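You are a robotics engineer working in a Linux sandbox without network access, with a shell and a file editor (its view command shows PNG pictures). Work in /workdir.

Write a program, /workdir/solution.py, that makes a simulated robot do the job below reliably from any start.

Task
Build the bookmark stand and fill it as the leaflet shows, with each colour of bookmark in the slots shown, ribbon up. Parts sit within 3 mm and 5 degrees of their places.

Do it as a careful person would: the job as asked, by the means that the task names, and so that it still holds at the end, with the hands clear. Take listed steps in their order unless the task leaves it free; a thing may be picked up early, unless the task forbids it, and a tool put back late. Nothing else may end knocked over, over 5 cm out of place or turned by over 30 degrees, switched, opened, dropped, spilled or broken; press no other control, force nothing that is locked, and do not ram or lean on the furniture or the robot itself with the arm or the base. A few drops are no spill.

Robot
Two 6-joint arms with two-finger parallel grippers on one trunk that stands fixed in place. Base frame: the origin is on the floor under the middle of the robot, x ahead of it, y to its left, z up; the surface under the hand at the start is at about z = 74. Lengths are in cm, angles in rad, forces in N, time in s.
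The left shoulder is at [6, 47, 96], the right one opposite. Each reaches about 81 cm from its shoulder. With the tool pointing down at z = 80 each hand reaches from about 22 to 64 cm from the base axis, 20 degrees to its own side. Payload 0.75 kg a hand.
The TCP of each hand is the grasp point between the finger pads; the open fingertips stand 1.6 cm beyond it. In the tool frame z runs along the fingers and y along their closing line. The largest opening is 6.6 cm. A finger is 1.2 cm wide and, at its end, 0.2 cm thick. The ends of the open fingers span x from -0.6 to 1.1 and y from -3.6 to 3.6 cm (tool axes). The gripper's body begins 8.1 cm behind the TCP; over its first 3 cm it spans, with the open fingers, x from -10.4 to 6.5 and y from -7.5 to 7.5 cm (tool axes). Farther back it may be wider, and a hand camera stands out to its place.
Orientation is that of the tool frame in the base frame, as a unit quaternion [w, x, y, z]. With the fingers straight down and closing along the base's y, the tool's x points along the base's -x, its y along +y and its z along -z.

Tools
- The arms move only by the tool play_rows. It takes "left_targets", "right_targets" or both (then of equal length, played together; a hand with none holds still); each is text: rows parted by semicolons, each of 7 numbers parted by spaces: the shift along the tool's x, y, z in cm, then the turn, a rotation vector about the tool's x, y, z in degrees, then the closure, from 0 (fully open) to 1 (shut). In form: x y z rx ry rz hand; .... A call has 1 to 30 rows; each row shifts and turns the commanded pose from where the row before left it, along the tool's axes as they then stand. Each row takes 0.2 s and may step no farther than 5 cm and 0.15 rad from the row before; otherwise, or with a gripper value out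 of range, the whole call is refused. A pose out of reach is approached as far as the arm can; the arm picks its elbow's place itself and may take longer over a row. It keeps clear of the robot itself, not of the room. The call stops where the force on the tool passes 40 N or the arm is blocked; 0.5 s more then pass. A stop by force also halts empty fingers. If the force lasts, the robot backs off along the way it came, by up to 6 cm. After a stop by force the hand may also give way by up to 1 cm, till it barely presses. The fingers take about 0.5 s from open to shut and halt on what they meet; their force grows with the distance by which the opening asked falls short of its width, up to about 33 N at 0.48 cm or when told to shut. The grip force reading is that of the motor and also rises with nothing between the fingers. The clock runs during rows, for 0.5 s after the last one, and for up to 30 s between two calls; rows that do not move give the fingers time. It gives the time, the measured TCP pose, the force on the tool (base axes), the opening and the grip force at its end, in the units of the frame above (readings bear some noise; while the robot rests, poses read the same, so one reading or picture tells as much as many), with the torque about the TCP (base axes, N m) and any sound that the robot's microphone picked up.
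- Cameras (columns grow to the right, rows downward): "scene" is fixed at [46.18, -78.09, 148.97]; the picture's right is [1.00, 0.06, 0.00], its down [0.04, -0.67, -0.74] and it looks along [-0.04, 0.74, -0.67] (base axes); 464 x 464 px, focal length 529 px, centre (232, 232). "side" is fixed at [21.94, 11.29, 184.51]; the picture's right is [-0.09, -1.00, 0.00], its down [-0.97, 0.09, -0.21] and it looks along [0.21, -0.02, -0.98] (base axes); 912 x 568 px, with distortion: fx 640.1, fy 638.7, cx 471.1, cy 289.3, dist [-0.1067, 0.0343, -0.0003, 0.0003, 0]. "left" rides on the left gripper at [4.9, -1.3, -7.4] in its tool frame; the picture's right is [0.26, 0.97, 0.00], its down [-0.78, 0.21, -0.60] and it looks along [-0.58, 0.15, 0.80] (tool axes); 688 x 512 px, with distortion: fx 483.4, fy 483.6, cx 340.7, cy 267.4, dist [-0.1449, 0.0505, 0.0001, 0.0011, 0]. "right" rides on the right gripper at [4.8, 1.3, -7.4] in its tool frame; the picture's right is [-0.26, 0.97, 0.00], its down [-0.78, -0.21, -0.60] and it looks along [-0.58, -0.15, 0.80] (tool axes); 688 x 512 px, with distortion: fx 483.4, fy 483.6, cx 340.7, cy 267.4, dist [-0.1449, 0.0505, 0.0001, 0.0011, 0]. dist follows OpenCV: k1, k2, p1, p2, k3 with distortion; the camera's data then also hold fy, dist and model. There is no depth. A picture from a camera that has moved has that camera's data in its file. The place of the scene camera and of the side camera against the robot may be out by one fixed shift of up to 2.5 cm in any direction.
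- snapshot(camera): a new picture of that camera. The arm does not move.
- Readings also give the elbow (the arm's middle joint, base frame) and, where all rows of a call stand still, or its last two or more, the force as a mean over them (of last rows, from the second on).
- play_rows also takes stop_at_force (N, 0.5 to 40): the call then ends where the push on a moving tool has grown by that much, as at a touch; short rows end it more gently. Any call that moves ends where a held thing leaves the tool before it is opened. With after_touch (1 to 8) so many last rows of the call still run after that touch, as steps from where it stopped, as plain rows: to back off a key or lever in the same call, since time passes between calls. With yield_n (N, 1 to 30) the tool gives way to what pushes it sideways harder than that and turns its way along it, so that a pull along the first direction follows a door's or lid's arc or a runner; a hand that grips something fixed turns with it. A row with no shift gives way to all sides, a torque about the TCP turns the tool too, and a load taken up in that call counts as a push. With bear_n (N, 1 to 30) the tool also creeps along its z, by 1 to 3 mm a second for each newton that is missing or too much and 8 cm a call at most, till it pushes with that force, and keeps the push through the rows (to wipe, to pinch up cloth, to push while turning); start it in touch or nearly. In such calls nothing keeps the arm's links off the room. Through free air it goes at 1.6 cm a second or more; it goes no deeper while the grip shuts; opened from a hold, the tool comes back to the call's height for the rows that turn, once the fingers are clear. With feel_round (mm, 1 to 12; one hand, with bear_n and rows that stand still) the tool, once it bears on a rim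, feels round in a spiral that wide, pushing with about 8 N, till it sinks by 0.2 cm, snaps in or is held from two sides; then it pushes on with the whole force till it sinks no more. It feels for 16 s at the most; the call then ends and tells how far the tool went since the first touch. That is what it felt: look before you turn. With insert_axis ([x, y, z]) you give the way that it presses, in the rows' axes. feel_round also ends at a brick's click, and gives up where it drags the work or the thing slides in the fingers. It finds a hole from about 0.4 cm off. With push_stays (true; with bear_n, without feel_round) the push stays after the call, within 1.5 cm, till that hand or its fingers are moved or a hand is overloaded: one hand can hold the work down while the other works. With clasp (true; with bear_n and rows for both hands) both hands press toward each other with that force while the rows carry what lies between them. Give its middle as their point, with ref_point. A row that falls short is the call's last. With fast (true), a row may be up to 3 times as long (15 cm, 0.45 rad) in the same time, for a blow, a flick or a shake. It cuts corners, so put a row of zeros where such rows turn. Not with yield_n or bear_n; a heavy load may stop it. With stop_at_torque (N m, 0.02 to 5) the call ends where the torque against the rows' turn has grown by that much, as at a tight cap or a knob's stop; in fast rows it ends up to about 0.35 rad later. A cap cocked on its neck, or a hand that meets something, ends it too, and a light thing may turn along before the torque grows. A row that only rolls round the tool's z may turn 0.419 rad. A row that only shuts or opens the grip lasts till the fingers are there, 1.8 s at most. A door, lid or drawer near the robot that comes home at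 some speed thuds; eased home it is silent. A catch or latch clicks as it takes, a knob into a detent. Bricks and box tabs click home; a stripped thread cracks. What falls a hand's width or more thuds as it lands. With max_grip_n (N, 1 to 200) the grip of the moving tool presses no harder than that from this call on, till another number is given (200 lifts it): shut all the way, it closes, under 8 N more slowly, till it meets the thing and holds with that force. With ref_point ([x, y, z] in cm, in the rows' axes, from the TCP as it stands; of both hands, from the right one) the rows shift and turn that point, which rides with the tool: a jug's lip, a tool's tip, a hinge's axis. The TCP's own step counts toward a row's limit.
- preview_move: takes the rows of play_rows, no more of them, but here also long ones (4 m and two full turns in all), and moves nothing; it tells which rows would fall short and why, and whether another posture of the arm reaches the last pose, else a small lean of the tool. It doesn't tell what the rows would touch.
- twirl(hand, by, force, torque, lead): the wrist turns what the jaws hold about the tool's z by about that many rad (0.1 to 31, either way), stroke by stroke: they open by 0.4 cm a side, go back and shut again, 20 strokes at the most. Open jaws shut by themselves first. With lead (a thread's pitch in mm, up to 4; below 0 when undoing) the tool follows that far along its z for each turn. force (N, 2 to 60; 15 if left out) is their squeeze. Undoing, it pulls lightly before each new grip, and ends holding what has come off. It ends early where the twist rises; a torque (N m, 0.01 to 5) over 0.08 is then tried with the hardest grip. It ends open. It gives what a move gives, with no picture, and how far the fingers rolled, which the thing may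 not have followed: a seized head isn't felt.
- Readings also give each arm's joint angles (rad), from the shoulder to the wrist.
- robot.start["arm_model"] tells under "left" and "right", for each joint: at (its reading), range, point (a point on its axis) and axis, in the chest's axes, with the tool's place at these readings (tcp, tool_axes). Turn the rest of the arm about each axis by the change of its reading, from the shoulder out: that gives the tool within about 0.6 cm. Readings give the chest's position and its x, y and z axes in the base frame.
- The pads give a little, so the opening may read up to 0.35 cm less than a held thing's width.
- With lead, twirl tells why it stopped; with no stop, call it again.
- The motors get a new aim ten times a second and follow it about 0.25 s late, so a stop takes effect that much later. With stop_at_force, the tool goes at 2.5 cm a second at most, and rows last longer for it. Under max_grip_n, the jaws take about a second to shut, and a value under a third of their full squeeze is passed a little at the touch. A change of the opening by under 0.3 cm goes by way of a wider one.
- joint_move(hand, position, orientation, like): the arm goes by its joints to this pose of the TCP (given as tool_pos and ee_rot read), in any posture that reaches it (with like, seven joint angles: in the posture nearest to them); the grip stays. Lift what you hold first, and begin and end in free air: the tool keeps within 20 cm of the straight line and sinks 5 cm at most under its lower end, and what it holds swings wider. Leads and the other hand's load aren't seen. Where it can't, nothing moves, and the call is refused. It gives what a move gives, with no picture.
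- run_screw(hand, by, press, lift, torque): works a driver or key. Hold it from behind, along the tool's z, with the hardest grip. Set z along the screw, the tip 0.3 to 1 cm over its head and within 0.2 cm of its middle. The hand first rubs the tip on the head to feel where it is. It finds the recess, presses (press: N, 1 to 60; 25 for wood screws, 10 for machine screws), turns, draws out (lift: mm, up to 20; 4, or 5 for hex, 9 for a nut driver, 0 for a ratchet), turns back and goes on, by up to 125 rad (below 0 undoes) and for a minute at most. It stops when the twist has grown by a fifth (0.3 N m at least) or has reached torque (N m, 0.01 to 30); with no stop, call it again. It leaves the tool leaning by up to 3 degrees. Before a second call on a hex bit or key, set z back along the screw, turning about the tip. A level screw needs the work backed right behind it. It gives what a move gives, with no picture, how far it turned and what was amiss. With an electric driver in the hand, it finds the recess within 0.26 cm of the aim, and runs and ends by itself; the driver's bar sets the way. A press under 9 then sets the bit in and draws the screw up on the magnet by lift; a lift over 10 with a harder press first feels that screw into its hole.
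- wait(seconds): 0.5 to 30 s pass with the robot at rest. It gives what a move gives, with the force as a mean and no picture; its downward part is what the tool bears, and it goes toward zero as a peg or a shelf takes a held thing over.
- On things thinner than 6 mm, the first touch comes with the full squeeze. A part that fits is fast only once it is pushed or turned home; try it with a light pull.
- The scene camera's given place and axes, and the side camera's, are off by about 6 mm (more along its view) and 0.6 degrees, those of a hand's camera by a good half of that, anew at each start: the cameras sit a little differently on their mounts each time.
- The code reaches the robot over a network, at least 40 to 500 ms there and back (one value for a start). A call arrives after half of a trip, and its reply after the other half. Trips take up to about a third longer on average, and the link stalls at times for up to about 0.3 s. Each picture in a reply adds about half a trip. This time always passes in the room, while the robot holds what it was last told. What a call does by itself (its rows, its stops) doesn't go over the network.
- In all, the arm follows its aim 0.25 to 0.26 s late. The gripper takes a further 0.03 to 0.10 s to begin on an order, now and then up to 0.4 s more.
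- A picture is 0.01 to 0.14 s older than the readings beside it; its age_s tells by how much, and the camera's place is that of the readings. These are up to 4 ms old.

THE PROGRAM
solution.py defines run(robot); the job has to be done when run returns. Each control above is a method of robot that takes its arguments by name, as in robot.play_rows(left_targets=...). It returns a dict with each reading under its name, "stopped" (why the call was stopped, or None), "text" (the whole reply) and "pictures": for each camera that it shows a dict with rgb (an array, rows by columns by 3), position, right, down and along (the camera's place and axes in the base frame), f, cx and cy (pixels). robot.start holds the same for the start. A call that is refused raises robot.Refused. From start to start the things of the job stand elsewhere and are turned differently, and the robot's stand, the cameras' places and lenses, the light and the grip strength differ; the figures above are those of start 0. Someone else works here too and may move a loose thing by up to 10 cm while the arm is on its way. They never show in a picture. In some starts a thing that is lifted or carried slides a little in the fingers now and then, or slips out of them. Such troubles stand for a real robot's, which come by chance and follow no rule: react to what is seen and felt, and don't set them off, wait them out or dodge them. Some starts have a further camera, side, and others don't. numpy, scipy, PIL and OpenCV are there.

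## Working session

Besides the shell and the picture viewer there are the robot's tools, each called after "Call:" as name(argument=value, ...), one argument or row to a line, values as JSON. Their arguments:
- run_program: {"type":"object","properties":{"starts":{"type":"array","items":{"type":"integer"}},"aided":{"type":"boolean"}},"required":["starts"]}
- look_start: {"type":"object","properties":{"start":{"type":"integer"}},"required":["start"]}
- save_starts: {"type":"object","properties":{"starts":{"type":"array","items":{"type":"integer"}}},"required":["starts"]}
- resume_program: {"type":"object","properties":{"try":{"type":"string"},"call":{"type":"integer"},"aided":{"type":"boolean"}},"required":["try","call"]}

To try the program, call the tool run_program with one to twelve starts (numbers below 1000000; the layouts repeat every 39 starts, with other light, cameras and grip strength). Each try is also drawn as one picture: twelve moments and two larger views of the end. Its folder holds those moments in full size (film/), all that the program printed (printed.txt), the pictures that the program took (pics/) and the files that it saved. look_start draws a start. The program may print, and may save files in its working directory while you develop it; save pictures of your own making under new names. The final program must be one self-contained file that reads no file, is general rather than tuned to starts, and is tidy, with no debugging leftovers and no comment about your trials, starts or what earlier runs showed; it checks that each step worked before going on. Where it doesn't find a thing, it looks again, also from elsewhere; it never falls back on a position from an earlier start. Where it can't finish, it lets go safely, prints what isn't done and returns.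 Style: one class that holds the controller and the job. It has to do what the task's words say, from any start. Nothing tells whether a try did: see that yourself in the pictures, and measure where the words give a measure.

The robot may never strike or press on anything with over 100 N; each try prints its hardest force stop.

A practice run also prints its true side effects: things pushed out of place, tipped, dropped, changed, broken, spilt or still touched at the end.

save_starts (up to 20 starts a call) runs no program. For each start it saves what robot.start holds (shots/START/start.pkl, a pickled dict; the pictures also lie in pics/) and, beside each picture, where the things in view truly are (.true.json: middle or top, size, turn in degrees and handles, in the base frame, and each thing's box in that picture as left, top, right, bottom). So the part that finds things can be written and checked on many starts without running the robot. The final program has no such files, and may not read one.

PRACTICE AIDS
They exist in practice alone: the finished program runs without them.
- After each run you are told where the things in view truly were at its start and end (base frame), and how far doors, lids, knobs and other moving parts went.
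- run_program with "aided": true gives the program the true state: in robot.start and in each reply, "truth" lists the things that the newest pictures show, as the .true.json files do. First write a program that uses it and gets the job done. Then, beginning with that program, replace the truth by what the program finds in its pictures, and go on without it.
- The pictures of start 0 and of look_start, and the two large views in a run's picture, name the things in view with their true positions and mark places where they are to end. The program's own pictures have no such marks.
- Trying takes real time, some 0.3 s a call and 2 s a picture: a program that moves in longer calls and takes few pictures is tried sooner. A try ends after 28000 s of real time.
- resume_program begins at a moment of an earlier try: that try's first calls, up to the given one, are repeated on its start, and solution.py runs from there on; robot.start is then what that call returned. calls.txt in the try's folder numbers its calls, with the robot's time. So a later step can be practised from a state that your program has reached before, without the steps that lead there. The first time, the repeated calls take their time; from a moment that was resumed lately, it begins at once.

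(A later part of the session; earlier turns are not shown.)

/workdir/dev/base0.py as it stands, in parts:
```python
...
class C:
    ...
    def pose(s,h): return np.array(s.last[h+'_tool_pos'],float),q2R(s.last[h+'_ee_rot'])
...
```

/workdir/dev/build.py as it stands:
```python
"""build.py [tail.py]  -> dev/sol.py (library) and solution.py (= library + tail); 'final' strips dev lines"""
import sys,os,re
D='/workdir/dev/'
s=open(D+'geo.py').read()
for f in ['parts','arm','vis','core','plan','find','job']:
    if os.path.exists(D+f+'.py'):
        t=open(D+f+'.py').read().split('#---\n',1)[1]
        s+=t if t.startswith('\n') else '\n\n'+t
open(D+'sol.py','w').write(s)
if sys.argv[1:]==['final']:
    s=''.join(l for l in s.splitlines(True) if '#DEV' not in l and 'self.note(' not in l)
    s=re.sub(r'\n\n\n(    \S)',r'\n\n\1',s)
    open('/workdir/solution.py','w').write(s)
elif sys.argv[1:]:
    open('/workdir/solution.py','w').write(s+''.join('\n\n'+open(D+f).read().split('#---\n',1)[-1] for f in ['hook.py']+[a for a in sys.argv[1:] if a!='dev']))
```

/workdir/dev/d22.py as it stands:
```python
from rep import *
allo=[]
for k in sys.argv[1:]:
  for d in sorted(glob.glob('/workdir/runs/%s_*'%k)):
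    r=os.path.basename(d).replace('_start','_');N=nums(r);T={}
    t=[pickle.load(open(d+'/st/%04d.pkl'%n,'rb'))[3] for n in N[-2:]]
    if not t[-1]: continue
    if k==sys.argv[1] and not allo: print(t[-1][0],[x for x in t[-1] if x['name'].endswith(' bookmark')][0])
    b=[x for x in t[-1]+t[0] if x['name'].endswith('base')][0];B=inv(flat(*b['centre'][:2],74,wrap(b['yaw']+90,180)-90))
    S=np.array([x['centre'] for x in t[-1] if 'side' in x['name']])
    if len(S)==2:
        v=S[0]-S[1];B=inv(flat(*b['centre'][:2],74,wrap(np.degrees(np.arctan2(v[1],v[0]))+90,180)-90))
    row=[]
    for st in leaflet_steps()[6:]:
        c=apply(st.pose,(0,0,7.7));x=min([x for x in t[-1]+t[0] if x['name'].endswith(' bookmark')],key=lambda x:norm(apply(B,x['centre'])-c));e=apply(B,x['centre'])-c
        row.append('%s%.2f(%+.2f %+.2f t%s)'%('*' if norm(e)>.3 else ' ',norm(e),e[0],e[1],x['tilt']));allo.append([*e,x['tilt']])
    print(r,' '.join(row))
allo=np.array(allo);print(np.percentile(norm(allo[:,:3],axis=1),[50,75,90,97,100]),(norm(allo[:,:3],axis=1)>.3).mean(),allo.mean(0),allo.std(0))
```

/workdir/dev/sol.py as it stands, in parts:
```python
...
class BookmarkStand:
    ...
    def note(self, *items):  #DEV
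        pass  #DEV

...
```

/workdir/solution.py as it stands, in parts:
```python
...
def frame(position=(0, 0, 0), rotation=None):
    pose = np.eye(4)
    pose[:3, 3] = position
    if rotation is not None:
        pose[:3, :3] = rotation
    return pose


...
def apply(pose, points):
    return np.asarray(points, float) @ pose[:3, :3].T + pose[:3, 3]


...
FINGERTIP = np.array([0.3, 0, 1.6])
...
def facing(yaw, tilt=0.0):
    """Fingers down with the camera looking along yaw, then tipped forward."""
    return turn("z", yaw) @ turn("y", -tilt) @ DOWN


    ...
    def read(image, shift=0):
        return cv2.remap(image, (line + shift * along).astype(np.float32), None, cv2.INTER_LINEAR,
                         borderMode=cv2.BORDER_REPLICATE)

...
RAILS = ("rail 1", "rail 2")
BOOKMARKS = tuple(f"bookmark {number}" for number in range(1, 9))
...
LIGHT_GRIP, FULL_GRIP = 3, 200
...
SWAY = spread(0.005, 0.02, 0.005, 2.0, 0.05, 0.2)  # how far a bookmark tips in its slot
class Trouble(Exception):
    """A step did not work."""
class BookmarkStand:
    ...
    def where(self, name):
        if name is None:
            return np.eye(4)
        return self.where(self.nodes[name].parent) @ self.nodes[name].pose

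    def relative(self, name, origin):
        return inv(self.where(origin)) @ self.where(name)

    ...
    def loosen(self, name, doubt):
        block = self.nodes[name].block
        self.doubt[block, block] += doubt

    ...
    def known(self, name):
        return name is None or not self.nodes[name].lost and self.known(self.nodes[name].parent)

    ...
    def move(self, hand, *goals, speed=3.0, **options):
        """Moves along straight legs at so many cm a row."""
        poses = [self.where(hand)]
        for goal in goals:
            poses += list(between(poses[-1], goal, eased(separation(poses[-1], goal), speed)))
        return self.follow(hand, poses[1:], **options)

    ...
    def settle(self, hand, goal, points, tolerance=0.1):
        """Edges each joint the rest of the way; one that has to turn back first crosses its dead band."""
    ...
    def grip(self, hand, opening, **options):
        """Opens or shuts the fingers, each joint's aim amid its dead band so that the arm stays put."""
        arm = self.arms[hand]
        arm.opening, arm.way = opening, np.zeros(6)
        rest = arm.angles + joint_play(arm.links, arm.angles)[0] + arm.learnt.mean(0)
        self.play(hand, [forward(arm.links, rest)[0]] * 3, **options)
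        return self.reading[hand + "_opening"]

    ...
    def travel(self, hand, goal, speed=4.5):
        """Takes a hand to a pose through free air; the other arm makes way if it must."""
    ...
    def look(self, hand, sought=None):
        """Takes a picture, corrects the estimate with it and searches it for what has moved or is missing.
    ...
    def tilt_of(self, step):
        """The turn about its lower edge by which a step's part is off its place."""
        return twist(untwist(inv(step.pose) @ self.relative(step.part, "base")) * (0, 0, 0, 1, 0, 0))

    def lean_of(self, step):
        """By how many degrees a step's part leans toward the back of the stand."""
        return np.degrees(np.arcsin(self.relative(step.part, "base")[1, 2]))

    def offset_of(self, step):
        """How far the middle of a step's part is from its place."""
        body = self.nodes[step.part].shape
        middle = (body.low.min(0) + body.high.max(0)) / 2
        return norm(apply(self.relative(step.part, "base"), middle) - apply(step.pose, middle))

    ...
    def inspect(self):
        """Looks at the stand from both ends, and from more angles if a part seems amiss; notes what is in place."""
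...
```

```bash
cd /workdir/dev; cat parts.py; export OMP_NUM_THREADS=1; for r in 041 044 046; do python3 d22.py $r; done
```

```text
from geo import *
#---
TABLE = 74.0
WIDEST = 6.6
FINGERTIP = np.array([0.3, 0, 1.6])
BASE_TOP = 1.4
SIDE_X = 11.2
SLOTS = (-7.65, -2.55, 2.55, 7.65)
SLOT_FLOOR = 0.7
HALF_TURN = flat(0, 0, 0, 180)


def leaflet_steps():
    """What goes where on the base, in the leaflet's order. The sign's side is -y.

    The gates are the heights above its place at which an edge of the part has to find a slot or a notch.
    The back rail goes in slanted, so that a finger fits between it and the back board, and drops flat when let go.
    The asides are the angles off the front from which the free hand may watch; the front row hides the back row.
    """
    rails = {"back": flat(0, 3.4, BASE_TOP + 4.0), "front": flat(0, -2.2, BASE_TOP + 0.8)}
    steps = [("right side", "side", flat(SIDE_X, 0, BASE_TOP, 90), [1.0]),
             ("left side", "side", flat(-SIDE_X, 0, BASE_TOP, 90), [1.0]),
             ("back board", "back board", flat(0, 5.4, BASE_TOP + 3.2), [2.4, 1.0]),
             ("back rail", "rail", rails["back"], [1.6, 0.8]),
             ("front rail", "rail", rails["front"], [1.6, 0.8]),
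             ("sign", "sign", flat(0, -5.4, BASE_TOP + 0.2), [2.2, 1.0])]
    for row, colours in (("front", "green pink yellow blue"), ("back", "yellow blue green pink")):
        steps += [(f"{colour} bookmark of the {row} row", colour, rails[row] @ frame((x, 0, SLOT_FLOOR)), [1.5])
                  for x, colour in zip(SLOTS, colours.split())]
    hinge = apply(rails["back"], (0, -1.2, 0.8))
    slants = {"back rail": frame(hinge, turn("x", 12)) @ frame(-hinge)}
    return [Record(label=label, kind=kind, pose=pose, gates=gates, slant=slants.get(label, np.eye(4)),
                   asides=(135, 115, 20) if "back row" in label else (45, 20, 70), part=None, done=False)
            for label, kind, pose, gates in steps]


def leading_points(name):
    """The two points of a part that have to find their way in."""
    x, z = {"side": (3.5, -1), "bookmark": (2.25, 0)}.get(name.split()[0], (SIDE_X, 0))
    return np.array([(-x, 0, z), (x, 0, z)])


def base_shape():
    edges = block(-12.8, 12.8, -6.5, 6.5, 0, BASE_TOP)
    solids = [(-10.86, 10.86, -6.5, 6.5, 0, BASE_TOP), (-12.8, 12.8, -6.5, -3.54, 0, BASE_TOP),
              (-12.8, 12.8, 3.54, 6.5, 0, BASE_TOP), (11.66, 12.8, -6.5, 6.5, 0, BASE_TOP),
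              (-12.8, -11.66, -6.5, 6.5, 0, BASE_TOP)]
    for x in (-SIDE_X, SIDE_X):
        edges += rim(x - 0.34, x + 0.34, -3.54, 3.54, BASE_TOP - 0.13)
    return shape(edges, solids, "pine")


def side_shape():
    def notch(middle, half, floor, top):
        return [(middle + half + 0.12, top), (middle + half, top - 0.12), (middle + half, floor),
                (middle - half, floor), (middle - half, top - 0.12), (middle - half - 0.12, top)]

    outline = [(-6.4, 0), (-3.5, 0), (-3.5, -1), (3.5, -1), (3.5, 0), (6.4, 0), (6.4, 5.3), (6.1, 5.6),
               *notch(5.4, 0.25, 4.2, 5.6), *notch(3.4, 1.25, 4.8, 5.6), (1.3, 5.6), (0.2, 2.4),
               *notch(-2.2, 1.25, 1.6, 2.4), *notch(-5.4, 0.25, 1.2, 2.4), (-6.1, 2.4), (-6.4, 2.1)]
    columns = [(-6.4, 6.4, 0, 1.2), (-3.5, 3.5, -1, 1.6), (-6.4, -5.65, 0, 2.25), (-5.15, -3.45, 0, 2.33),
               (-0.95, 6.4, 0, 2.33), (0.82, 6.4, 0, 4.2), (1.05, 5.15, 0, 4.8), (1.3, 2.15, 0, 5.53),
               (4.65, 5.15, 0, 5.53), (5.65, 6.4, 0, 5.35)]
    return shape(prism(outline, -0.3, 0.3), [(a, b, -0.3, 0.3, c, d) for a, b, c, d in columns], "ply", 0.2)


def notched(half, height, depth):
    """Edges and boxes of a cross piece with a notch for each side."""
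    outline = [(-12.6, 0)]
    for x in (-SIDE_X, SIDE_X):
        outline += [(x - 0.47, 0), (x - 0.35, 0.12), (x - 0.35, depth),
                    (x + 0.35, depth), (x + 0.35, 0.12), (x + 0.47, 0)]
    outline += [(12.6, 0), (12.6, height), (-12.6, height)]
    spans = [(-12.6, 12.6, depth), (-10.8, 10.8, 0), (11.6, 12.6, 0), (-12.6, -11.6, 0)]
    return prism(outline, -half, half), [(a, b, -half, half, z, height) for a, b, z in spans]


def rail_shape():
    edges, _ = notched(1.2, 2.2, 0.8)
    solids = notched(1.2, 2.0, 0.8)[1] + [(-12.6, 12.6, 0.33, 1.2, 0.8, 2.2), (-12.6, 12.6, -1.2, -0.33, 0.8, 2.2)]
    for x in SLOTS:
        edges += rim(x - 2.3, x + 2.3, -0.2, 0.2, 2.07)
    return shape(edges, solids, "orange")


def bookmark_shape(colour):
    edges = block(-2.25, 2.25, -0.15, 0.15, 0, 14) + block(-0.53, 0.53, -0.08, 0.08, 13.8, 15.35)
    solids = [(-2.21, 2.21, -0.12, 0.12, 0.03, 13.97), (-0.47, 0.47, -0.03, 0.03, 14, 15.3)]
    return shape(edges, solids, colour, rounding=0.08)


def blocks_shape(solids):
    return shape([edge for solid in solids for edge in block(*solid)], solids, "white", 0.4)


def rack_shape():
    clips = [(x - 1, x + 1, y + d - 0.3, y + d + 0.3, 0.8, 2.0)
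             for x in (-7, 7) for y in (0.8, 5.0) for d in (-0.58, 0.58)]
    return blocks_shape([(-14, 14, -11, 11, 0, 0.8), (-12.7, 12.7, 8.3, 10.5, 0.8, 3.8)] + clips)


def holder_shape():
    return blocks_shape([(-13, 13, -7.5, 7.5, 0, 1.0)]
                        + [(-11.8, 11.8, y - 0.8, y + 0.8, 1.0, 3.2) for y in (-4.5, 4.5)])


def finger_corners(opening, side):
    """The last 3 cm of a finger in the tool frame: four corners at its end, four farther up."""
    corners = np.array([(-0.21, 0, 1.6), (0.81, 0, 1.6), (0.81, 0.16, 1.6), (-0.21, 0.16, 1.6),
                        (-1.15, 0.25, -1.4), (1.45, 0.25, -1.4), (1.45, 1.38, -1.4), (-1.15, 1.38, -1.4)])
    return (corners + (0, opening / 2, 0)) * (1, side, 1)


def fingers_shape():
    """The outline of the open fingers as the hand's own camera sees it."""
    edges = []
    for side in (-1, 1):
        corners = finger_corners(WIDEST, side)
        inward, x, z = np.array([0.0, -side, 0]), np.array([1.0, 0, 0]), np.array([0.0, 0, 1])
        edges += [(corners[0], corners[1], inward, z, True), (corners[0], corners[4], inward, -x, True),
                  (corners[2], corners[6], x, -inward, True)]
    return shape(edges, [], "grey", 0.05)
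{'name': 'bookmark stand base', 'centre': [30.0, 4.0, 74.7], 'size': [25.6, 13.0, 1.4], 'yaw': -92.0, 'tilt': 0, 'foot_top_z': [74.0, 75.4]} {'name': 'green bookmark', 'centre': [33.2, 1.4, 87.8], 'size': [4.5, 0.3, 15.4], 'yaw': -92.0, 'tilt': 1, 'foot_top_z': [80.1, 95.5]}
041_127 *0.33(+0.01 +0.33 t1)  0.13(-0.08 +0.10 t0)  0.30(-0.08 +0.29 t1)  0.14(-0.06 -0.13 t1)  0.13(+0.02 +0.13 t0)  0.22(-0.08 +0.21 t1)  0.13(-0.07 -0.11 t1)  0.19(-0.07 +0.17 t1)
041_132  0.25(-0.02 +0.25 t1)  0.19(+0.11 +0.16 t0)  0.13(-0.07 +0.11 t0)  0.20(+0.17 +0.11 t0)  0.08(-0.01 +0.08 t0)  0.22(-0.06 +0.21 t1)  0.17(+0.03 -0.17 t1)  0.27(+0.01 +0.27 t1)
041_137  0.16(+0.01 -0.16 t1)  0.16(+0.01 -0.15 t1)  0.25(+0.02 +0.25 t2)  0.19(-0.09 +0.16 t2)  0.26(+0.00 -0.26 t1)  0.27(-0.09 -0.25 t2)  0.27(-0.08 +0.26 t2)  0.24(+0.01 -0.24 t2)
041_138  0.17(+0.14 -0.10 t0)  0.17(+0.14 -0.10 t1)  0.20(+0.03 +0.20 t2)  0.04(+0.04 +0.01 t0)  0.15(+0.11 -0.10 t1)  0.15(+0.12 -0.10 t1)  0.12(+0.12 +0.01 t0)  0.21(+0.01 +0.21 t1)
041_139  0.14(+0.06 -0.13 t1)  0.21(-0.04 -0.21 t1)  0.19(-0.03 -0.19 t1)  0.18(-0.03 -0.17 t1)  0.08(-0.03 +0.08 t0)  0.10(-0.03 +0.09 t0)  0.21(-0.02 +0.21 t1)  0.10(+0.07 -0.07 t1)
041_140  0.21(+0.05 -0.20 t1)  0.05(-0.05 +0.00 t0)  0.25(+0.15 -0.20 t1)  0.15(+0.15 +0.00 t0)  0.11(-0.05 -0.10 t1)  0.21(+0.05 -0.20 t1)  0.21(-0.05 -0.20 t1)  0.11(-0.05 +0.10 t0)
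041_141  0.23(-0.12 -0.19 t1)  0.11(-0.11 -0.03 t0)  0.23(-0.00 +0.23 t2)  0.22(-0.10 +0.20 t1)  0.25(-0.17 -0.19 t1)  0.21(-0.16 -0.13 t1)  0.27(-0.07 -0.27 t2)  0.25(-0.15 +0.20 t1)
041_142  0.13(-0.00 -0.13 t1)  0.28(-0.09 +0.26 t1)  0.16(-0.00 -0.16 t2)  0.27(-0.00 -0.27 t2)  0.10(-0.07 +0.07 t0)  0.25(-0.08 -0.24 t2)  0.17(-0.08 -0.15 t1)  0.04(+0.03 +0.03 t0)
041_143  0.19(-0.14 -0.12 t0)  0.25(-0.14 -0.21 t1)  0.24(-0.12 +0.21 t1)  0.18(-0.03 -0.17 t1)  0.23(+0.06 -0.23 t1)  0.22(+0.06 -0.21 t1)  0.07(+0.07 +0.01 t0)  0.23(-0.02 +0.23 t2)
041_144  0.23(-0.04 -0.23 t2)  0.25(-0.14 -0.21 t2) *0.31(-0.22 +0.22 t1)  0.23(-0.22 +0.03 t0)  0.26(-0.14 -0.22 t1)  0.13(-0.13 -0.00 t0)  0.30(-0.23 -0.18 t1)  0.13(-0.12 +0.03 t0)
041_145  0.21(+0.06 +0.20 t1)  0.21(+0.05 -0.20 t2)  0.12(+0.06 -0.11 t1) *0.32(-0.12 +0.30 t2)  0.08(+0.08 +0.01 t0)  0.22(+0.09 +0.20 t1)  0.10(-0.02 -0.10 t1)  0.14(-0.10 +0.10 t0)
041_158  0.07(-0.06 +0.03 t0)  0.19(-0.16 +0.11 t0)  0.20(-0.06 +0.19 t1)  0.24(-0.06 -0.23 t2)  0.09(+0.06 -0.07 t1)  0.16(-0.14 -0.09 t1)  0.17(-0.14 -0.11 t2)  0.30(-0.13 +0.27 t1)
[0.2  0.24 0.27 0.3  0.33] 0.03125 [-0.03 -0.01 -0.    0.92] [0.09 0.18 0.   0.67]
{'name': 'bookmark stand base', 'centre': [29.6, 4.0, 74.7], 'size': [25.6, 13.0, 1.4], 'yaw': -91.0, 'tilt': 0, 'foot_top_z': [74.0, 75.4]} {'name': 'green bookmark', 'centre': [32.8, 1.5, 87.8], 'size': [4.5, 0.3, 15.4], 'yaw': -91.0, 'tilt': 1, 'foot_top_z': [80.1, 95.5]}
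044_161  0.12(+0.10 -0.07 t1)  0.11(-0.10 +0.04 t0)  0.19(-0.10 +0.15 t0)  0.16(-0.10 -0.13 t1)  0.21(-0.12 -0.17 t1)  0.13(-0.13 +0.04 t0)  0.19(-0.12 -0.15 t1)  0.04(-0.02 -0.03 t0)
044_162  0.04(-0.02 +0.04 t0)  0.25(-0.13 -0.22 t1)  0.25(-0.11 +0.22 t1)  0.20(-0.11 +0.16 t1)  0.15(-0.15 +0.05 t0)  0.05(-0.05 -0.02 t0)  0.05(-0.04 +0.02 t0)  0.24(-0.05 -0.24 t1)
044_163  0.10(+0.03 +0.09 t1) *0.31(+0.05 -0.30 t2)  0.21(-0.05 -0.20 t1)  0.20(-0.05 -0.20 t1) *0.32(-0.08 -0.31 t2)  0.09(-0.09 -0.00 t0)  0.11(+0.01 +0.11 t1)  0.14(-0.08 +0.11 t1)
044_164  0.07(-0.03 -0.07 t1)  0.13(-0.03 -0.12 t1)  0.08(-0.03 -0.08 t1)  0.30(-0.13 +0.27 t1)  0.21(+0.12 -0.17 t1)  0.18(+0.02 +0.18 t1)  0.19(-0.08 -0.18 t1)  0.27(+0.02 +0.27 t2)
044_165  0.12(-0.10 +0.07 t0)  0.25(-0.20 -0.14 t1)  0.25(-0.20 -0.15 t2)  0.25(-0.09 +0.23 t1)  0.22(-0.18 -0.12 t1)  0.16(-0.08 -0.14 t1)  0.17(-0.08 -0.15 t1)  0.24(-0.18 -0.17 t2)
044_166  0.13(+0.06 -0.11 t1)  0.05(-0.03 -0.04 t1)  0.24(-0.04 +0.23 t1)  0.08(+0.08 +0.01 t0)  0.20(-0.05 +0.19 t1)  0.08(-0.04 +0.07 t0)  0.16(-0.02 -0.16 t1)  0.09(-0.02 -0.09 t1)
044_167  0.08(+0.04 -0.06 t1)  0.22(+0.06 +0.21 t1)  0.12(-0.05 -0.11 t1)  0.15(-0.05 -0.14 t2)  0.14(+0.00 +0.14 t0) *0.33(-0.09 +0.32 t1)  0.01(+0.00 -0.01 t0)  0.16(+0.02 +0.16 t1)
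044_168  0.12(-0.10 +0.07 t0)  0.14(-0.00 -0.14 t1)  0.19(-0.10 -0.16 t1)  0.25(-0.09 +0.23 t1)  0.10(-0.07 +0.07 t0)  0.16(-0.08 -0.14 t1)  0.25(+0.03 +0.24 t1)  0.17(+0.02 -0.17 t2)
044_169  0.06(+0.01 -0.06 t1)  0.18(-0.09 -0.15 t1)  0.05(+0.01 -0.05 t0)  0.04(+0.01 -0.04 t0)  0.16(+0.01 -0.16 t2)  0.15(+0.01 +0.15 t1)  0.05(+0.01 -0.05 t0)  0.24(+0.01 -0.24 t2)
044_170  0.10(+0.08 -0.06 t1)  0.15(+0.08 -0.12 t2)  0.14(-0.12 -0.08 t1)  0.14(-0.02 -0.14 t2)  0.07(+0.05 +0.04 t0)  0.19(-0.15 -0.11 t2)  0.26(-0.14 +0.23 t1)  0.15(+0.06 -0.14 t2)
044_171  0.11(-0.11 +0.01 t0)  0.19(+0.09 +0.17 t1)  0.11(-0.11 +0.03 t0)  0.11(-0.01 -0.11 t1)  0.11(-0.06 -0.09 t0)  0.18(-0.06 +0.17 t1)  0.23(-0.16 -0.16 t1)  0.16(-0.16 +0.00 t0)
044_172  0.23(-0.11 +0.21 t2)  0.27(-0.00 +0.27 t2)  0.25(-0.10 +0.23 t2)  0.01(-0.01 -0.01 t0)  0.16(-0.16 +0.01 t0)  0.24(-0.07 -0.23 t2)  0.23(-0.16 -0.16 t2)  0.18(-0.15 +0.10 t0)
[0.16 0.22 0.25 0.3  0.33] 0.03125 [-0.05 -0.01 -0.    0.91] [0.07 0.15 0.   0.68]
{'name': 'bookmark stand base', 'centre': [29.6, 3.5, 74.7], 'size': [25.6, 13.0, 1.4], 'yaw': -93.0, 'tilt': 0, 'foot_top_z': [74.0, 75.4]} {'name': 'green bookmark', 'centre': [32.8, 0.8, 87.8], 'size': [4.5, 0.3, 15.4], 'yaw': 87.0, 'tilt': 1, 'foot_top_z': [80.1, 95.5]}
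046_1007  0.21(-0.15 -0.15 t2) *0.32(-0.17 +0.28 t1)  0.10(-0.05 -0.09 t1)  0.08(+0.06 -0.06 t1)  0.26(-0.02 +0.26 t1)  0.29(-0.02 +0.29 t1)  0.08(+0.00 -0.08 t1)  0.11(-0.09 -0.06 t1)
046_1008 *0.37(-0.10 -0.36 t2)  0.26(+0.01 -0.25 t1)  0.25(+0.01 -0.25 t1)  0.25(-0.09 -0.24 t2)  0.11(-0.09 -0.06 t0)  0.28(+0.11 -0.26 t1) *0.36(-0.10 -0.34 t2)  0.25(-0.09 -0.23 t1)
046_1009  0.20(-0.19 -0.06 t1)  0.18(-0.09 -0.15 t1)  0.24(-0.19 +0.16 t1)  0.20(-0.19 +0.07 t0)  0.25(-0.19 -0.16 t1)  0.15(+0.01 -0.15 t1)  0.17(-0.09 -0.14 t1)  0.04(+0.01 -0.04 t0)
046_1019  0.23(-0.18 -0.15 t2)  0.08(-0.08 +0.02 t0)  0.18(+0.01 +0.18 t1)  0.24(-0.17 -0.17 t1)  0.07(-0.06 -0.04 t1)  0.10(-0.05 -0.08 t1) *0.32(-0.16 +0.28 t1)  0.07(-0.05 +0.04 t0)
046_163  0.09(-0.05 -0.08 t1)  0.14(-0.04 -0.13 t2)  0.06(+0.06 +0.03 t0)  0.27(-0.05 +0.27 t1)  0.26(-0.23 +0.12 t0)  0.25(-0.21 -0.13 t1)  0.22(-0.21 +0.02 t0)  0.16(-0.10 -0.13 t1)
046_171  0.19(-0.09 -0.16 t1)  0.25(+0.01 +0.24 t1)  0.15(+0.01 -0.15 t1)  0.26(+0.02 +0.26 t2)  0.14(+0.01 +0.14 t1)  0.26(-0.09 +0.25 t1)  0.10(-0.09 +0.06 t0)  0.16(+0.01 +0.16 t1)
[0.2  0.25 0.28 0.34 0.37] 0.08333333333333333 [-0.07 -0.03 -0.    0.96] [0.08 0.18 0.   0.58]
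```

```bash
cd /workdir/dev; export OMP_NUM_THREADS=1; cat d8.py; echo ----; for f in d25 d27 d28 d29 d30; do echo "## $f"; head -3 $f.py | cut -c1-200; done; cat rep.py; ./lg 044_163 -E "offsets|leans|nudge" | head -50; python3 d26.py 044 046 2>&1 | head -12
```

```text
import glob,re,sys,numpy as np
def arr(l): return np.array(re.search(r'\[([^\]]*)\]',l).group(1).split(),float)
R=[]
for f in sorted(sum((glob.glob('/workdir/runs/%s_*/log.txt'%r) for r in sys.argv[1:]),[])):
    prev=None;N=[];out=[]
    for l in open(f):
        if '| nudge' in l: N.append([float(x) for x in l.split()[4:]]+[int(l.split('|')[0])])
        if '| leans' in l:
            a=arr(l)
            for n in N:
                i=int(n[4]);r=a[i]*np.sign(prev[i]);R.append((i,prev[i],n[1],n[2],r))
                out.append('%d:%+.0f a%.2f o%.2f>%.1f'%(i,prev[i],n[1],n[2],r))
            prev=a;N=[]
    if out: print(f[14:25],'|'.join(out).replace('0.','.'))
R=np.array(R);r=R[:,4]
for n,m in (('all',r==r),('full',abs(R[:,1])>3.6),('part',abs(R[:,1])<=3.6),('+',R[:,1]>0),('-',R[:,1]<0),('L',R[:,0]%4<2),('R',R[:,0]%4>1),('front',R[:,0]<4),('back',R[:,0]>3)):
    print(n,m.sum(),'ok %.2f back %.2f over %.2f'%((abs(r[m])<1.5).mean(),(r[m]>1.5).mean(),(r[m]<-1.5).mean()))
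for lo,hi in ((-1,-.32),(-.32,-.26),(-.26,-.2),(-.2,-.14),(-.14,-.08),(-.08,1)):
    m=(R[:,2]>lo)&(R[:,2]<=hi)
    for k,q in (('full',abs(R[:,1])>3.9),('part',abs(R[:,1])<=3.9)): print(lo,hi,k,' '.join('%.1f'%x for x in sorted(r[m&q])))
----
## d25
import glob,re,sys,numpy as np
def arr(l): return np.array(re.search(r'\[([^\]]*)\]',l).group(1).split(),float)
R=[];first=[];side=[]
## d27
"""replay a final run's tidy pictures from a dev run's state: d27.py DEVRUN FINALRUN firstpic"""
from d20 import *
from rep import _st
## d28
from rep import *
Rep.loud=False
r=sys.argv[1];ims=[]
## d29
from rep import *
for r in sys.argv[1:]:
  for f in sorted(glob.glob(rundir(r)+'/st/step*.state'),key=lambda f:int(f.split('step')[-1][:-6])):
## d30
from rep import *
Rep.loud=False
class T(Rep):
from show import *
import pickle,glob,sys,os
np.set_printoptions(linewidth=200,suppress=True,precision=2,legacy='1.25')
_st=pickle.load(open('/workdir/shots/0/start.pkl','rb'));_s0=BookmarkStand(Fake(_st))
class Rep(BookmarkStand):
    loud=True
    def note(s,*a):
        if not s.loud: return
        if a[0]=='cand': f=a[4];a=(a[0],a[1],'%.2f'%a[2],a[3][:2,3],'%.0f'%yaw_of(a[3]),f and 'e%.2f c%.2f sh%.2f su%.1f a%.0f w%.2f'%(f.edges,f.colour,f.share,f.surprise,f.amount,f.weakest))
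        print(*a)
def rundir(r): return sorted(glob.glob('/workdir/runs/%s'%(r if '_' in r else '*_start'+r).replace('_s','_s').replace('_start','_').replace('_','_start')))[-1]
def nums(r): return [int(f[-8:-4]) for f in sorted(glob.glob(rundir(r)+'/st/*.pkl'))]
def restore(s,d):
    s.misses=[];vars(s).update(d)
    for n,v in s.nodes.items():
        if v.shape: v.shape=Record(**{**vars(_s0.nodes[n].shape),'colour':v.shape})
        if getattr(v,'roll',0): v.shape=rolled(v.shape,v.roll)
        v.tumbled=getattr(v,'tumbled',False) or n in RAILS and getattr(v,'fallen',False) or n in RAILS and bool(os.environ.get('FALLEN'))
def load(r,n):
    hand,d,p,truth=pickle.load(open(rundir(r)+'/st/%04d.pkl'%n,'rb'));p['rgb']=cv2.imdecode(p['rgb'],1)
    s=Rep.__new__(Rep);restore(s,pickle.loads(d));s.robot=Fake(_st);s.robot.pics[hand]=p;s.truth=truth
    return s,hand,p
def fits(v): return '; '.join('%s%s %.2f/%.2f/%.0f'%('' if f.good else '!',n.replace('bookmark ','bm'),f.edges,f.colour,f.amount) for n,f in v.fits.items())
if __name__=='__main__':
    ims=[];k=float(os.environ.get('K',.8));Rep.loud=bool(os.environ.get('V'))
    for a in sys.argv[1:]:
        if ':' in a: r,a=a.split(':')
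        n=min(nums(r),key=lambda m:abs(m-int(a)));s,hand,p=load(r,n)
        v=s.snap(hand) if os.environ.get('PRIOR') else s.look(hand)
        if Rep.loud: print(n,hand,fits(v))
        im=p['rgb'][::-1,::-1].copy() if os.environ.get('RAW') else overlay(s,v,p['rgb'],max(1,k));cv2.putText(im,'%s:%d %s'%(r,n,hand[0]),(5,22),0,.7,(0,255,255),2);ims.append(im)
    save(grid(ims,min(len(ims),int(os.environ.get('C',2)))),k=min(1,k))
def moves(r):
    f=open(rundir(r)+'/moves.pkl','rb');out=[]
    while 1:
        try: out.append(pickle.load(f))
        except EOFError: return out
496 offsets [.01 .04 .06 .06 .03 .05 .37 .33 .57 .28 .31 .1 .58 .15]
496 leans [-2.85 -2.61 4.87 -1.81 2.31 .21 4.85 1.23]
504 nudge bookmark 2 4.842 -.464 .46 .181 6
515 nudge bookmark 1 2.301 -.363 .46 .022 4
524 nudge bookmark 6 -1.834 -.36 .46 .0 3
533 nudge bookmark 8 4.455 -.243 .51 .086 2
543 nudge bookmark 5 -2.918 -.34 .51 .071 1
552 nudge bookmark 7 -2.876 -.253 .4 .04 0
561 offsets [.01 .04 .06 .06 .03 .05 .17 .24 .28 .26 .23 .13 .22 .15]
561 leans [.98 1.53 -1.82 1.89 -1.62 .33 -1.02 1.27]
569 nudge bookmark 1 -1.608 -.258 .32 -.017 4
579 nudge bookmark 6 1.896 -.445 .47 .039 3
588 nudge bookmark 8 -1.814 -.296 .51 .08 2
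598 nudge bookmark 5 1.542 -.317 .44 -.036 1
607 offsets [.01 .04 .06 .06 .03 .05 .17 .2 .22 .27 .61 .14 .23 .17]
607 leans [1.05 -1.52 1.64 -1.92 4.61 .28 -1.18 1.42]
616 nudge bookmark 2 -1.184 -.451 .44 .1 6
628 nudge bookmark 1 4.6 -.357 .55 .009 4
638 nudge bookmark 6 -1.928 -.306 .36 .044 3
648 offsets [.01 .04 .06 .06 .03 .05 .2 .21 .23 .31 .22 .13 .22 .15]
648 leans [1.34 -1.63 1.69 2.28 -1.5 .4 2.1 1.38]
656 nudge bookmark 6 2.279 -.296 .36 -.069 3
665 offsets [.01 .04 .06 .06 .03 .05 .19 .22 .25 .16 .2 .13 .23 .16]
665 leans [1.28 -1.62 1.88 -.97 -1.41 .49 2.09 1.44]
673 nudge bookmark 8 1.876 -.369 .46 -.034 2
682 offsets [.01 .04 .06 .06 .03 .05 .19 .22 .18 .18 .21 .13 .24 .16]
682 leans [1.38 -1.71 -1.27 -1.02 -1.4 .45 2.18 1.45]
690 nudge bookmark 2 2.167 -.342 .42 .117 6
699 offsets [.01 .04 .06 .06 .03 .05 .18 .22 .18 .18 .21 .13 .29 .17]
699 leans [1.29 -1.69 -1.17 -.92 -1.35 .56 -1.78 1.59]
707 nudge bookmark 2 -1.781 -.394 .59 .067 6
716 offsets [.01 .04 .06 .06 .03 .05 .18 .23 .19 .2 .23 .13 .14 .16]
716 leans [1.28 -1.77 -1.19 -1.06 -1.44 .52 1.39 1.5]
n 18 true mean [-0.06 -0.02] sd [0.08 0.16] est mean [-0.   -0.04  0.01] sd [0.06 0.15 0.01]
resid mean [ 0.055 -0.02 ] sd [0.049 0.052] within run [0.032 0.032] between [0.039 0.042]
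by slot x [0.055 0.058 0.063 0.04  0.052 0.044 0.069 0.055] 
        y [-0.035 -0.019 -0.019 -0.03  -0.004 -0.025 -0.017 -0.012]
slope [array([ 0.924, -0.055]), array([1.025, 0.021])]
true [0.169 0.239 0.26  0.312 0.376] >.3 0.04861111111111111 >.25 0.18055555555555555 runs 0.2777777777777778
est [0.167 0.202 0.227 0.235 0.24 ] >.3 0.0 >.25 0.0 runs 0.0
parts mean
 [[-0.003 -0.011 -0.004 -0.002  0.006  0.021]
 [ 0.     0.003 -0.027 -0.     0.021  0.026]
 [-0.003 -0.016 -0.005  0.008 -0.011  0.007]] 
sd
```

```bash
cd /workdir/dev; export OMP_NUM_THREADS=1
mkdir -p bak047; cp {geo,parts,arm,vis,core,plan,find,job}.py bak047/
cat > d38.py <<'E'
import glob,re,sys,numpy as np
import matplotlib
E
python3 d38.py; cat > d38.py <<'E'
"""nudge outcomes against the measured aim"""
import glob,re,sys,numpy as np,cv2
def arr(l): return np.array(re.search(r'\[([^\]]*)\]',l).group(1).split(),float)
R=[]
for f in sorted(sum((glob.glob('/workdir/runs/%s_*/log.txt'%r) for r in sys.argv[1:]),[])):
    prev=None;N=[]
    for l in open(f):
        if '| nudge' in l: N.append([float(x) for x in l.split()[4:]])
        if '| leans' in l:
            a=arr(l)
            for n in N:
                i=int(n[4]);R.append((i,prev[i],n[1],n[2],n[3],a[i]*np.sign(prev[i]),hash(f)%9973))
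            prev=a;N=[]
R=np.array(R);r=R[:,5];print(len(R))
im=np.full((520,1040,3),255,np.uint8)
for k,m in enumerate((abs(R[:,1])>3.6,abs(R[:,1])<=3.6)):
    X=lambda a:int(k*520+(a+.6)*700);Y=lambda l:int(260-l*48)
    for a in np.arange(-.5,.11,.1): cv2.line(im,(X(a),0),(X(a),520),(220,)*3);cv2.putText(im,'%.1f'%a,(X(a)-12,515),0,.4,(0,0,0))
    for l in range(-5,6): cv2.line(im,(k*520,Y(l)),(k*520+510,Y(l)),(220,)*3);cv2.putText(im,str(l),(k*520+2,Y(l)),0,.4,(0,0,0))
    for q in R[m]: cv2.circle(im,(X(q[2]),Y(q[5])),2,(0,0,255) if q[1]>0 else (255,0,0),-1)
cv2.imwrite('../my/nudges.png',im)
m=(r<0.6)
for name,q in (('all',m),('full',m&(abs(R[:,1])>3.6)),('part',m&(abs(R[:,1])<=3.6))):
    A=np.c_[R[q,2]+.3,R[q,3]-.45,R[q,4],np.sign(R[q,1]),np.sign(R[q,1])*np.where(R[q,0]%4<2,1,-1),np.sign(R[q,1])*np.where(R[q,0]<4,1,-1),np.ones(q.sum())]
    c=np.linalg.lstsq(A,r[q],rcond=None)[0];print(name,q.sum(),c.round(2),'sd',r[q].std().round(2),(A@c-r[q]).std().round(2),'aim',R[q,2].mean().round(2),R[q,2].std().round(2))
for lo,hi in ((-1,-.42),(-.42,-.36),(-.36,-.3),(-.3,-.25),(-.25,-.2),(-.2,-.15),(-.15,-.1),(-.1,1)):
    q=(R[:,2]>lo)&(R[:,2]<=hi)
    if q.any(): print(lo,hi,q.sum(),'back %.2f'%(r[q]>1).mean(),'<1 %.2f'%(abs(r[q])<1).mean(),'<1.2 %.2f'%(abs(r[q])<1.2).mean(),'<1.5 %.2f'%(abs(r[q])<1.5).mean())
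E
python3 d38.py 027 029 030 038 039 041 044 045 046
```

```text
744
all 683 [ 0.83  0.54 -0.24  0.13  0.07 -0.06 -1.54] sd 0.74 0.72 aim -0.32 0.08
full 311 [ 0.4   0.99 -0.04  0.06  0.06 -0.08 -1.55] sd 0.74 0.73 aim -0.32 0.08
part 372 [ 1.3   0.21 -0.28  0.19  0.08 -0.04 -1.55] sd 0.74 0.7 aim -0.32 0.08
-1 -0.42 69 back 0.00 <1 0.03 <1.2 0.13 <1.5 0.36
-0.42 -0.36 135 back 0.04 <1 0.08 <1.2 0.16 <1.5 0.38
-0.36 -0.3 225 back 0.04 <1 0.16 <1.2 0.32 <1.5 0.53
-0.3 -0.25 163 back 0.08 <1 0.25 <1.2 0.38 <1.5 0.63
-0.25 -0.2 88 back 0.12 <1 0.28 <1.2 0.48 <1.5 0.68
-0.2 -0.15 35 back 0.26 <1 0.20 <1.2 0.34 <1.5 0.49
-0.15 -0.1 18 back 0.44 <1 0.11 <1.2 0.17 <1.5 0.22
-0.1 1 11 back 0.55 <1 0.18 <1.2 0.18 <1.5 0.27Traceback (most recent call last):
  File "/workdir/dev/d38.py", line 2, in <module>
    import matplotlib
ModuleNotFoundError: No module named 'matplotlib'
```

View /workdir/my/nudges.png

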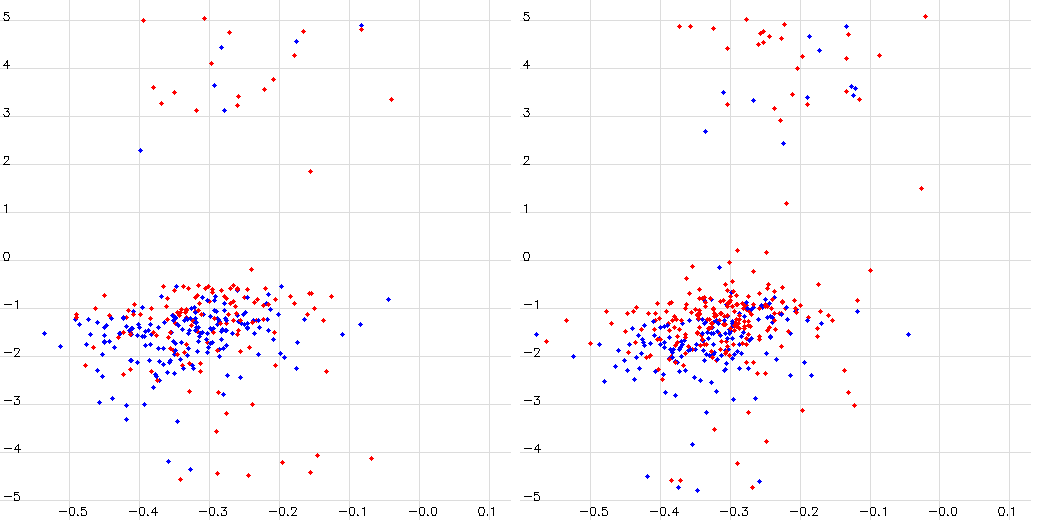

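```bash
cd /workdir/dev; export OMP_NUM_THREADS=1; tail -12 exp12.py; cat > exp13.py <<'E'
#---
class Nudger(Dev):
    def straighten(self, step):
        name, way = step.part, np.sign(self.lean_of(step))
        hand, yaw = ("left", 180) if step.pose[0, 3] < 0 else ("right", 0)
        rail = min(RAILS, key=lambda rail: abs(self.relative(rail, "base")[1, 3] - step.pose[1, 3]))

        def over_slot():
            line = self.relative(rail, "base")
            x, _, z = step.pose[:3, 3]
            return self.where("base") @ frame((x, line[1, 3] + (x - line[0, 3]) * line[1, 0] / line[0, 0], z + 13.3))

        def goal(aside, height=0.0):
            return over_slot() @ frame((0, way * aside, height), facing(yaw, -15)) @ frame(-FINGERTIP)

        def rest():
            return way * apply(inv(over_slot()) @ self.where(hand), FINGERTIP)[1]

        dice = np.random.default_rng(int(_time.time() * 1e6) % 2 ** 31)
        aim, pad, force = dice.uniform(-0.42, -0.14), dice.uniform(-0.06, 0.14), dice.choice([1, 3])
        top, tips = abs(np.radians(self.lean_of(step))) * 13.5, FINGERTIP[None]
        self.grip(hand, 1.5)
        self.travel(hand, goal(top, 6))
        self.move(hand, goal(top, 2.5))
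        self.settle(hand, goal(top, 2.5), tips, 0.2)
        self.move(hand, goal(top), *([goal(1.6)] if top < 0.85 else []), goal(0.2), speed=0.7)
        self.look(hand)
        if not self.known("base"):
            raise Trouble("the stand has moved")
        self.move(hand, goal(aim), speed=0.2, learn=False)
        self.settle(hand, goal(aim), tips, 0.12)
        before = rest()
        opening = float(np.clip(2 * (pad - before), 0.4, 1.15))
        self.grip(hand, opening, max_grip_n=int(force))
        self.note("nudge", name, self.lean_of(step), rest(), self.reading[hand + "_opening"], apply(inv(over_slot()) @ self.where(hand), FINGERTIP)[2], self.steps.index(step) - 6, before, opening, force, aim)
        self.grip(hand, 2.2, max_grip_n=FULL_GRIP)
        self.move(hand, goal(0, 6), speed=2.0)
        self.nodes[name].pose = self.nodes[name].pose @ inv(self.tilt_of(step))
        self.loosen(name, SWAY)

    def tidy_bookmarks(self):
        self.inspect()
        for _ in range(8):
            self.note("offsets", np.array([self.offset_of(step) for step in self.steps]))
            self.note("leans", np.array([self.lean_of(step) for step in self.steps[6:]]))
            if _ == 7: break
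            for step in [step for step in self.steps[::-1] if step.done and step.part in BOOKMARKS and abs(self.lean_of(step)) > 0.4]:
                self.straighten(step)
            self.inspect()
Dev = Nudger
E
python3 build.py exp13.py; python3 -c "import ast;ast.parse(open('/workdir/solution.py').read())"; df -h /workdir | tail -1
```

```text
# deliberate drop of each rail at a random point of its way to the stand; job ends after the sign
def _glide(s, hand, poses, speed):
    name = s.held(hand)
    if name in RAILS and s.steps[2].done and name not in s.dropped:
        s.dropped.append(name); rng = np.random.default_rng(int(1000 * abs(s.robot.start['left_tool_pos'][0])) + len(s.dropped))
        BookmarkStand.glide(s, hand, poses[:rng.integers(6, 36)], speed)
        s.move(hand, s.where(hand) @ frame(rotation=turn('x', rng.uniform(-20, 20)) @ turn('y', rng.uniform(-8, 8))))
        s.grip(hand, 3.5); s.grip(hand, 0)
    BookmarkStand.glide(s, hand, poses, speed)
def _build(s):
    all(step.done or s.persist(s.fit_part, step) for step in s.steps[:6])
Dev.glide = _glide; Dev.dropped = []; Dev.build = _build
/dev/vda        252G   33G   49G  41% /
```

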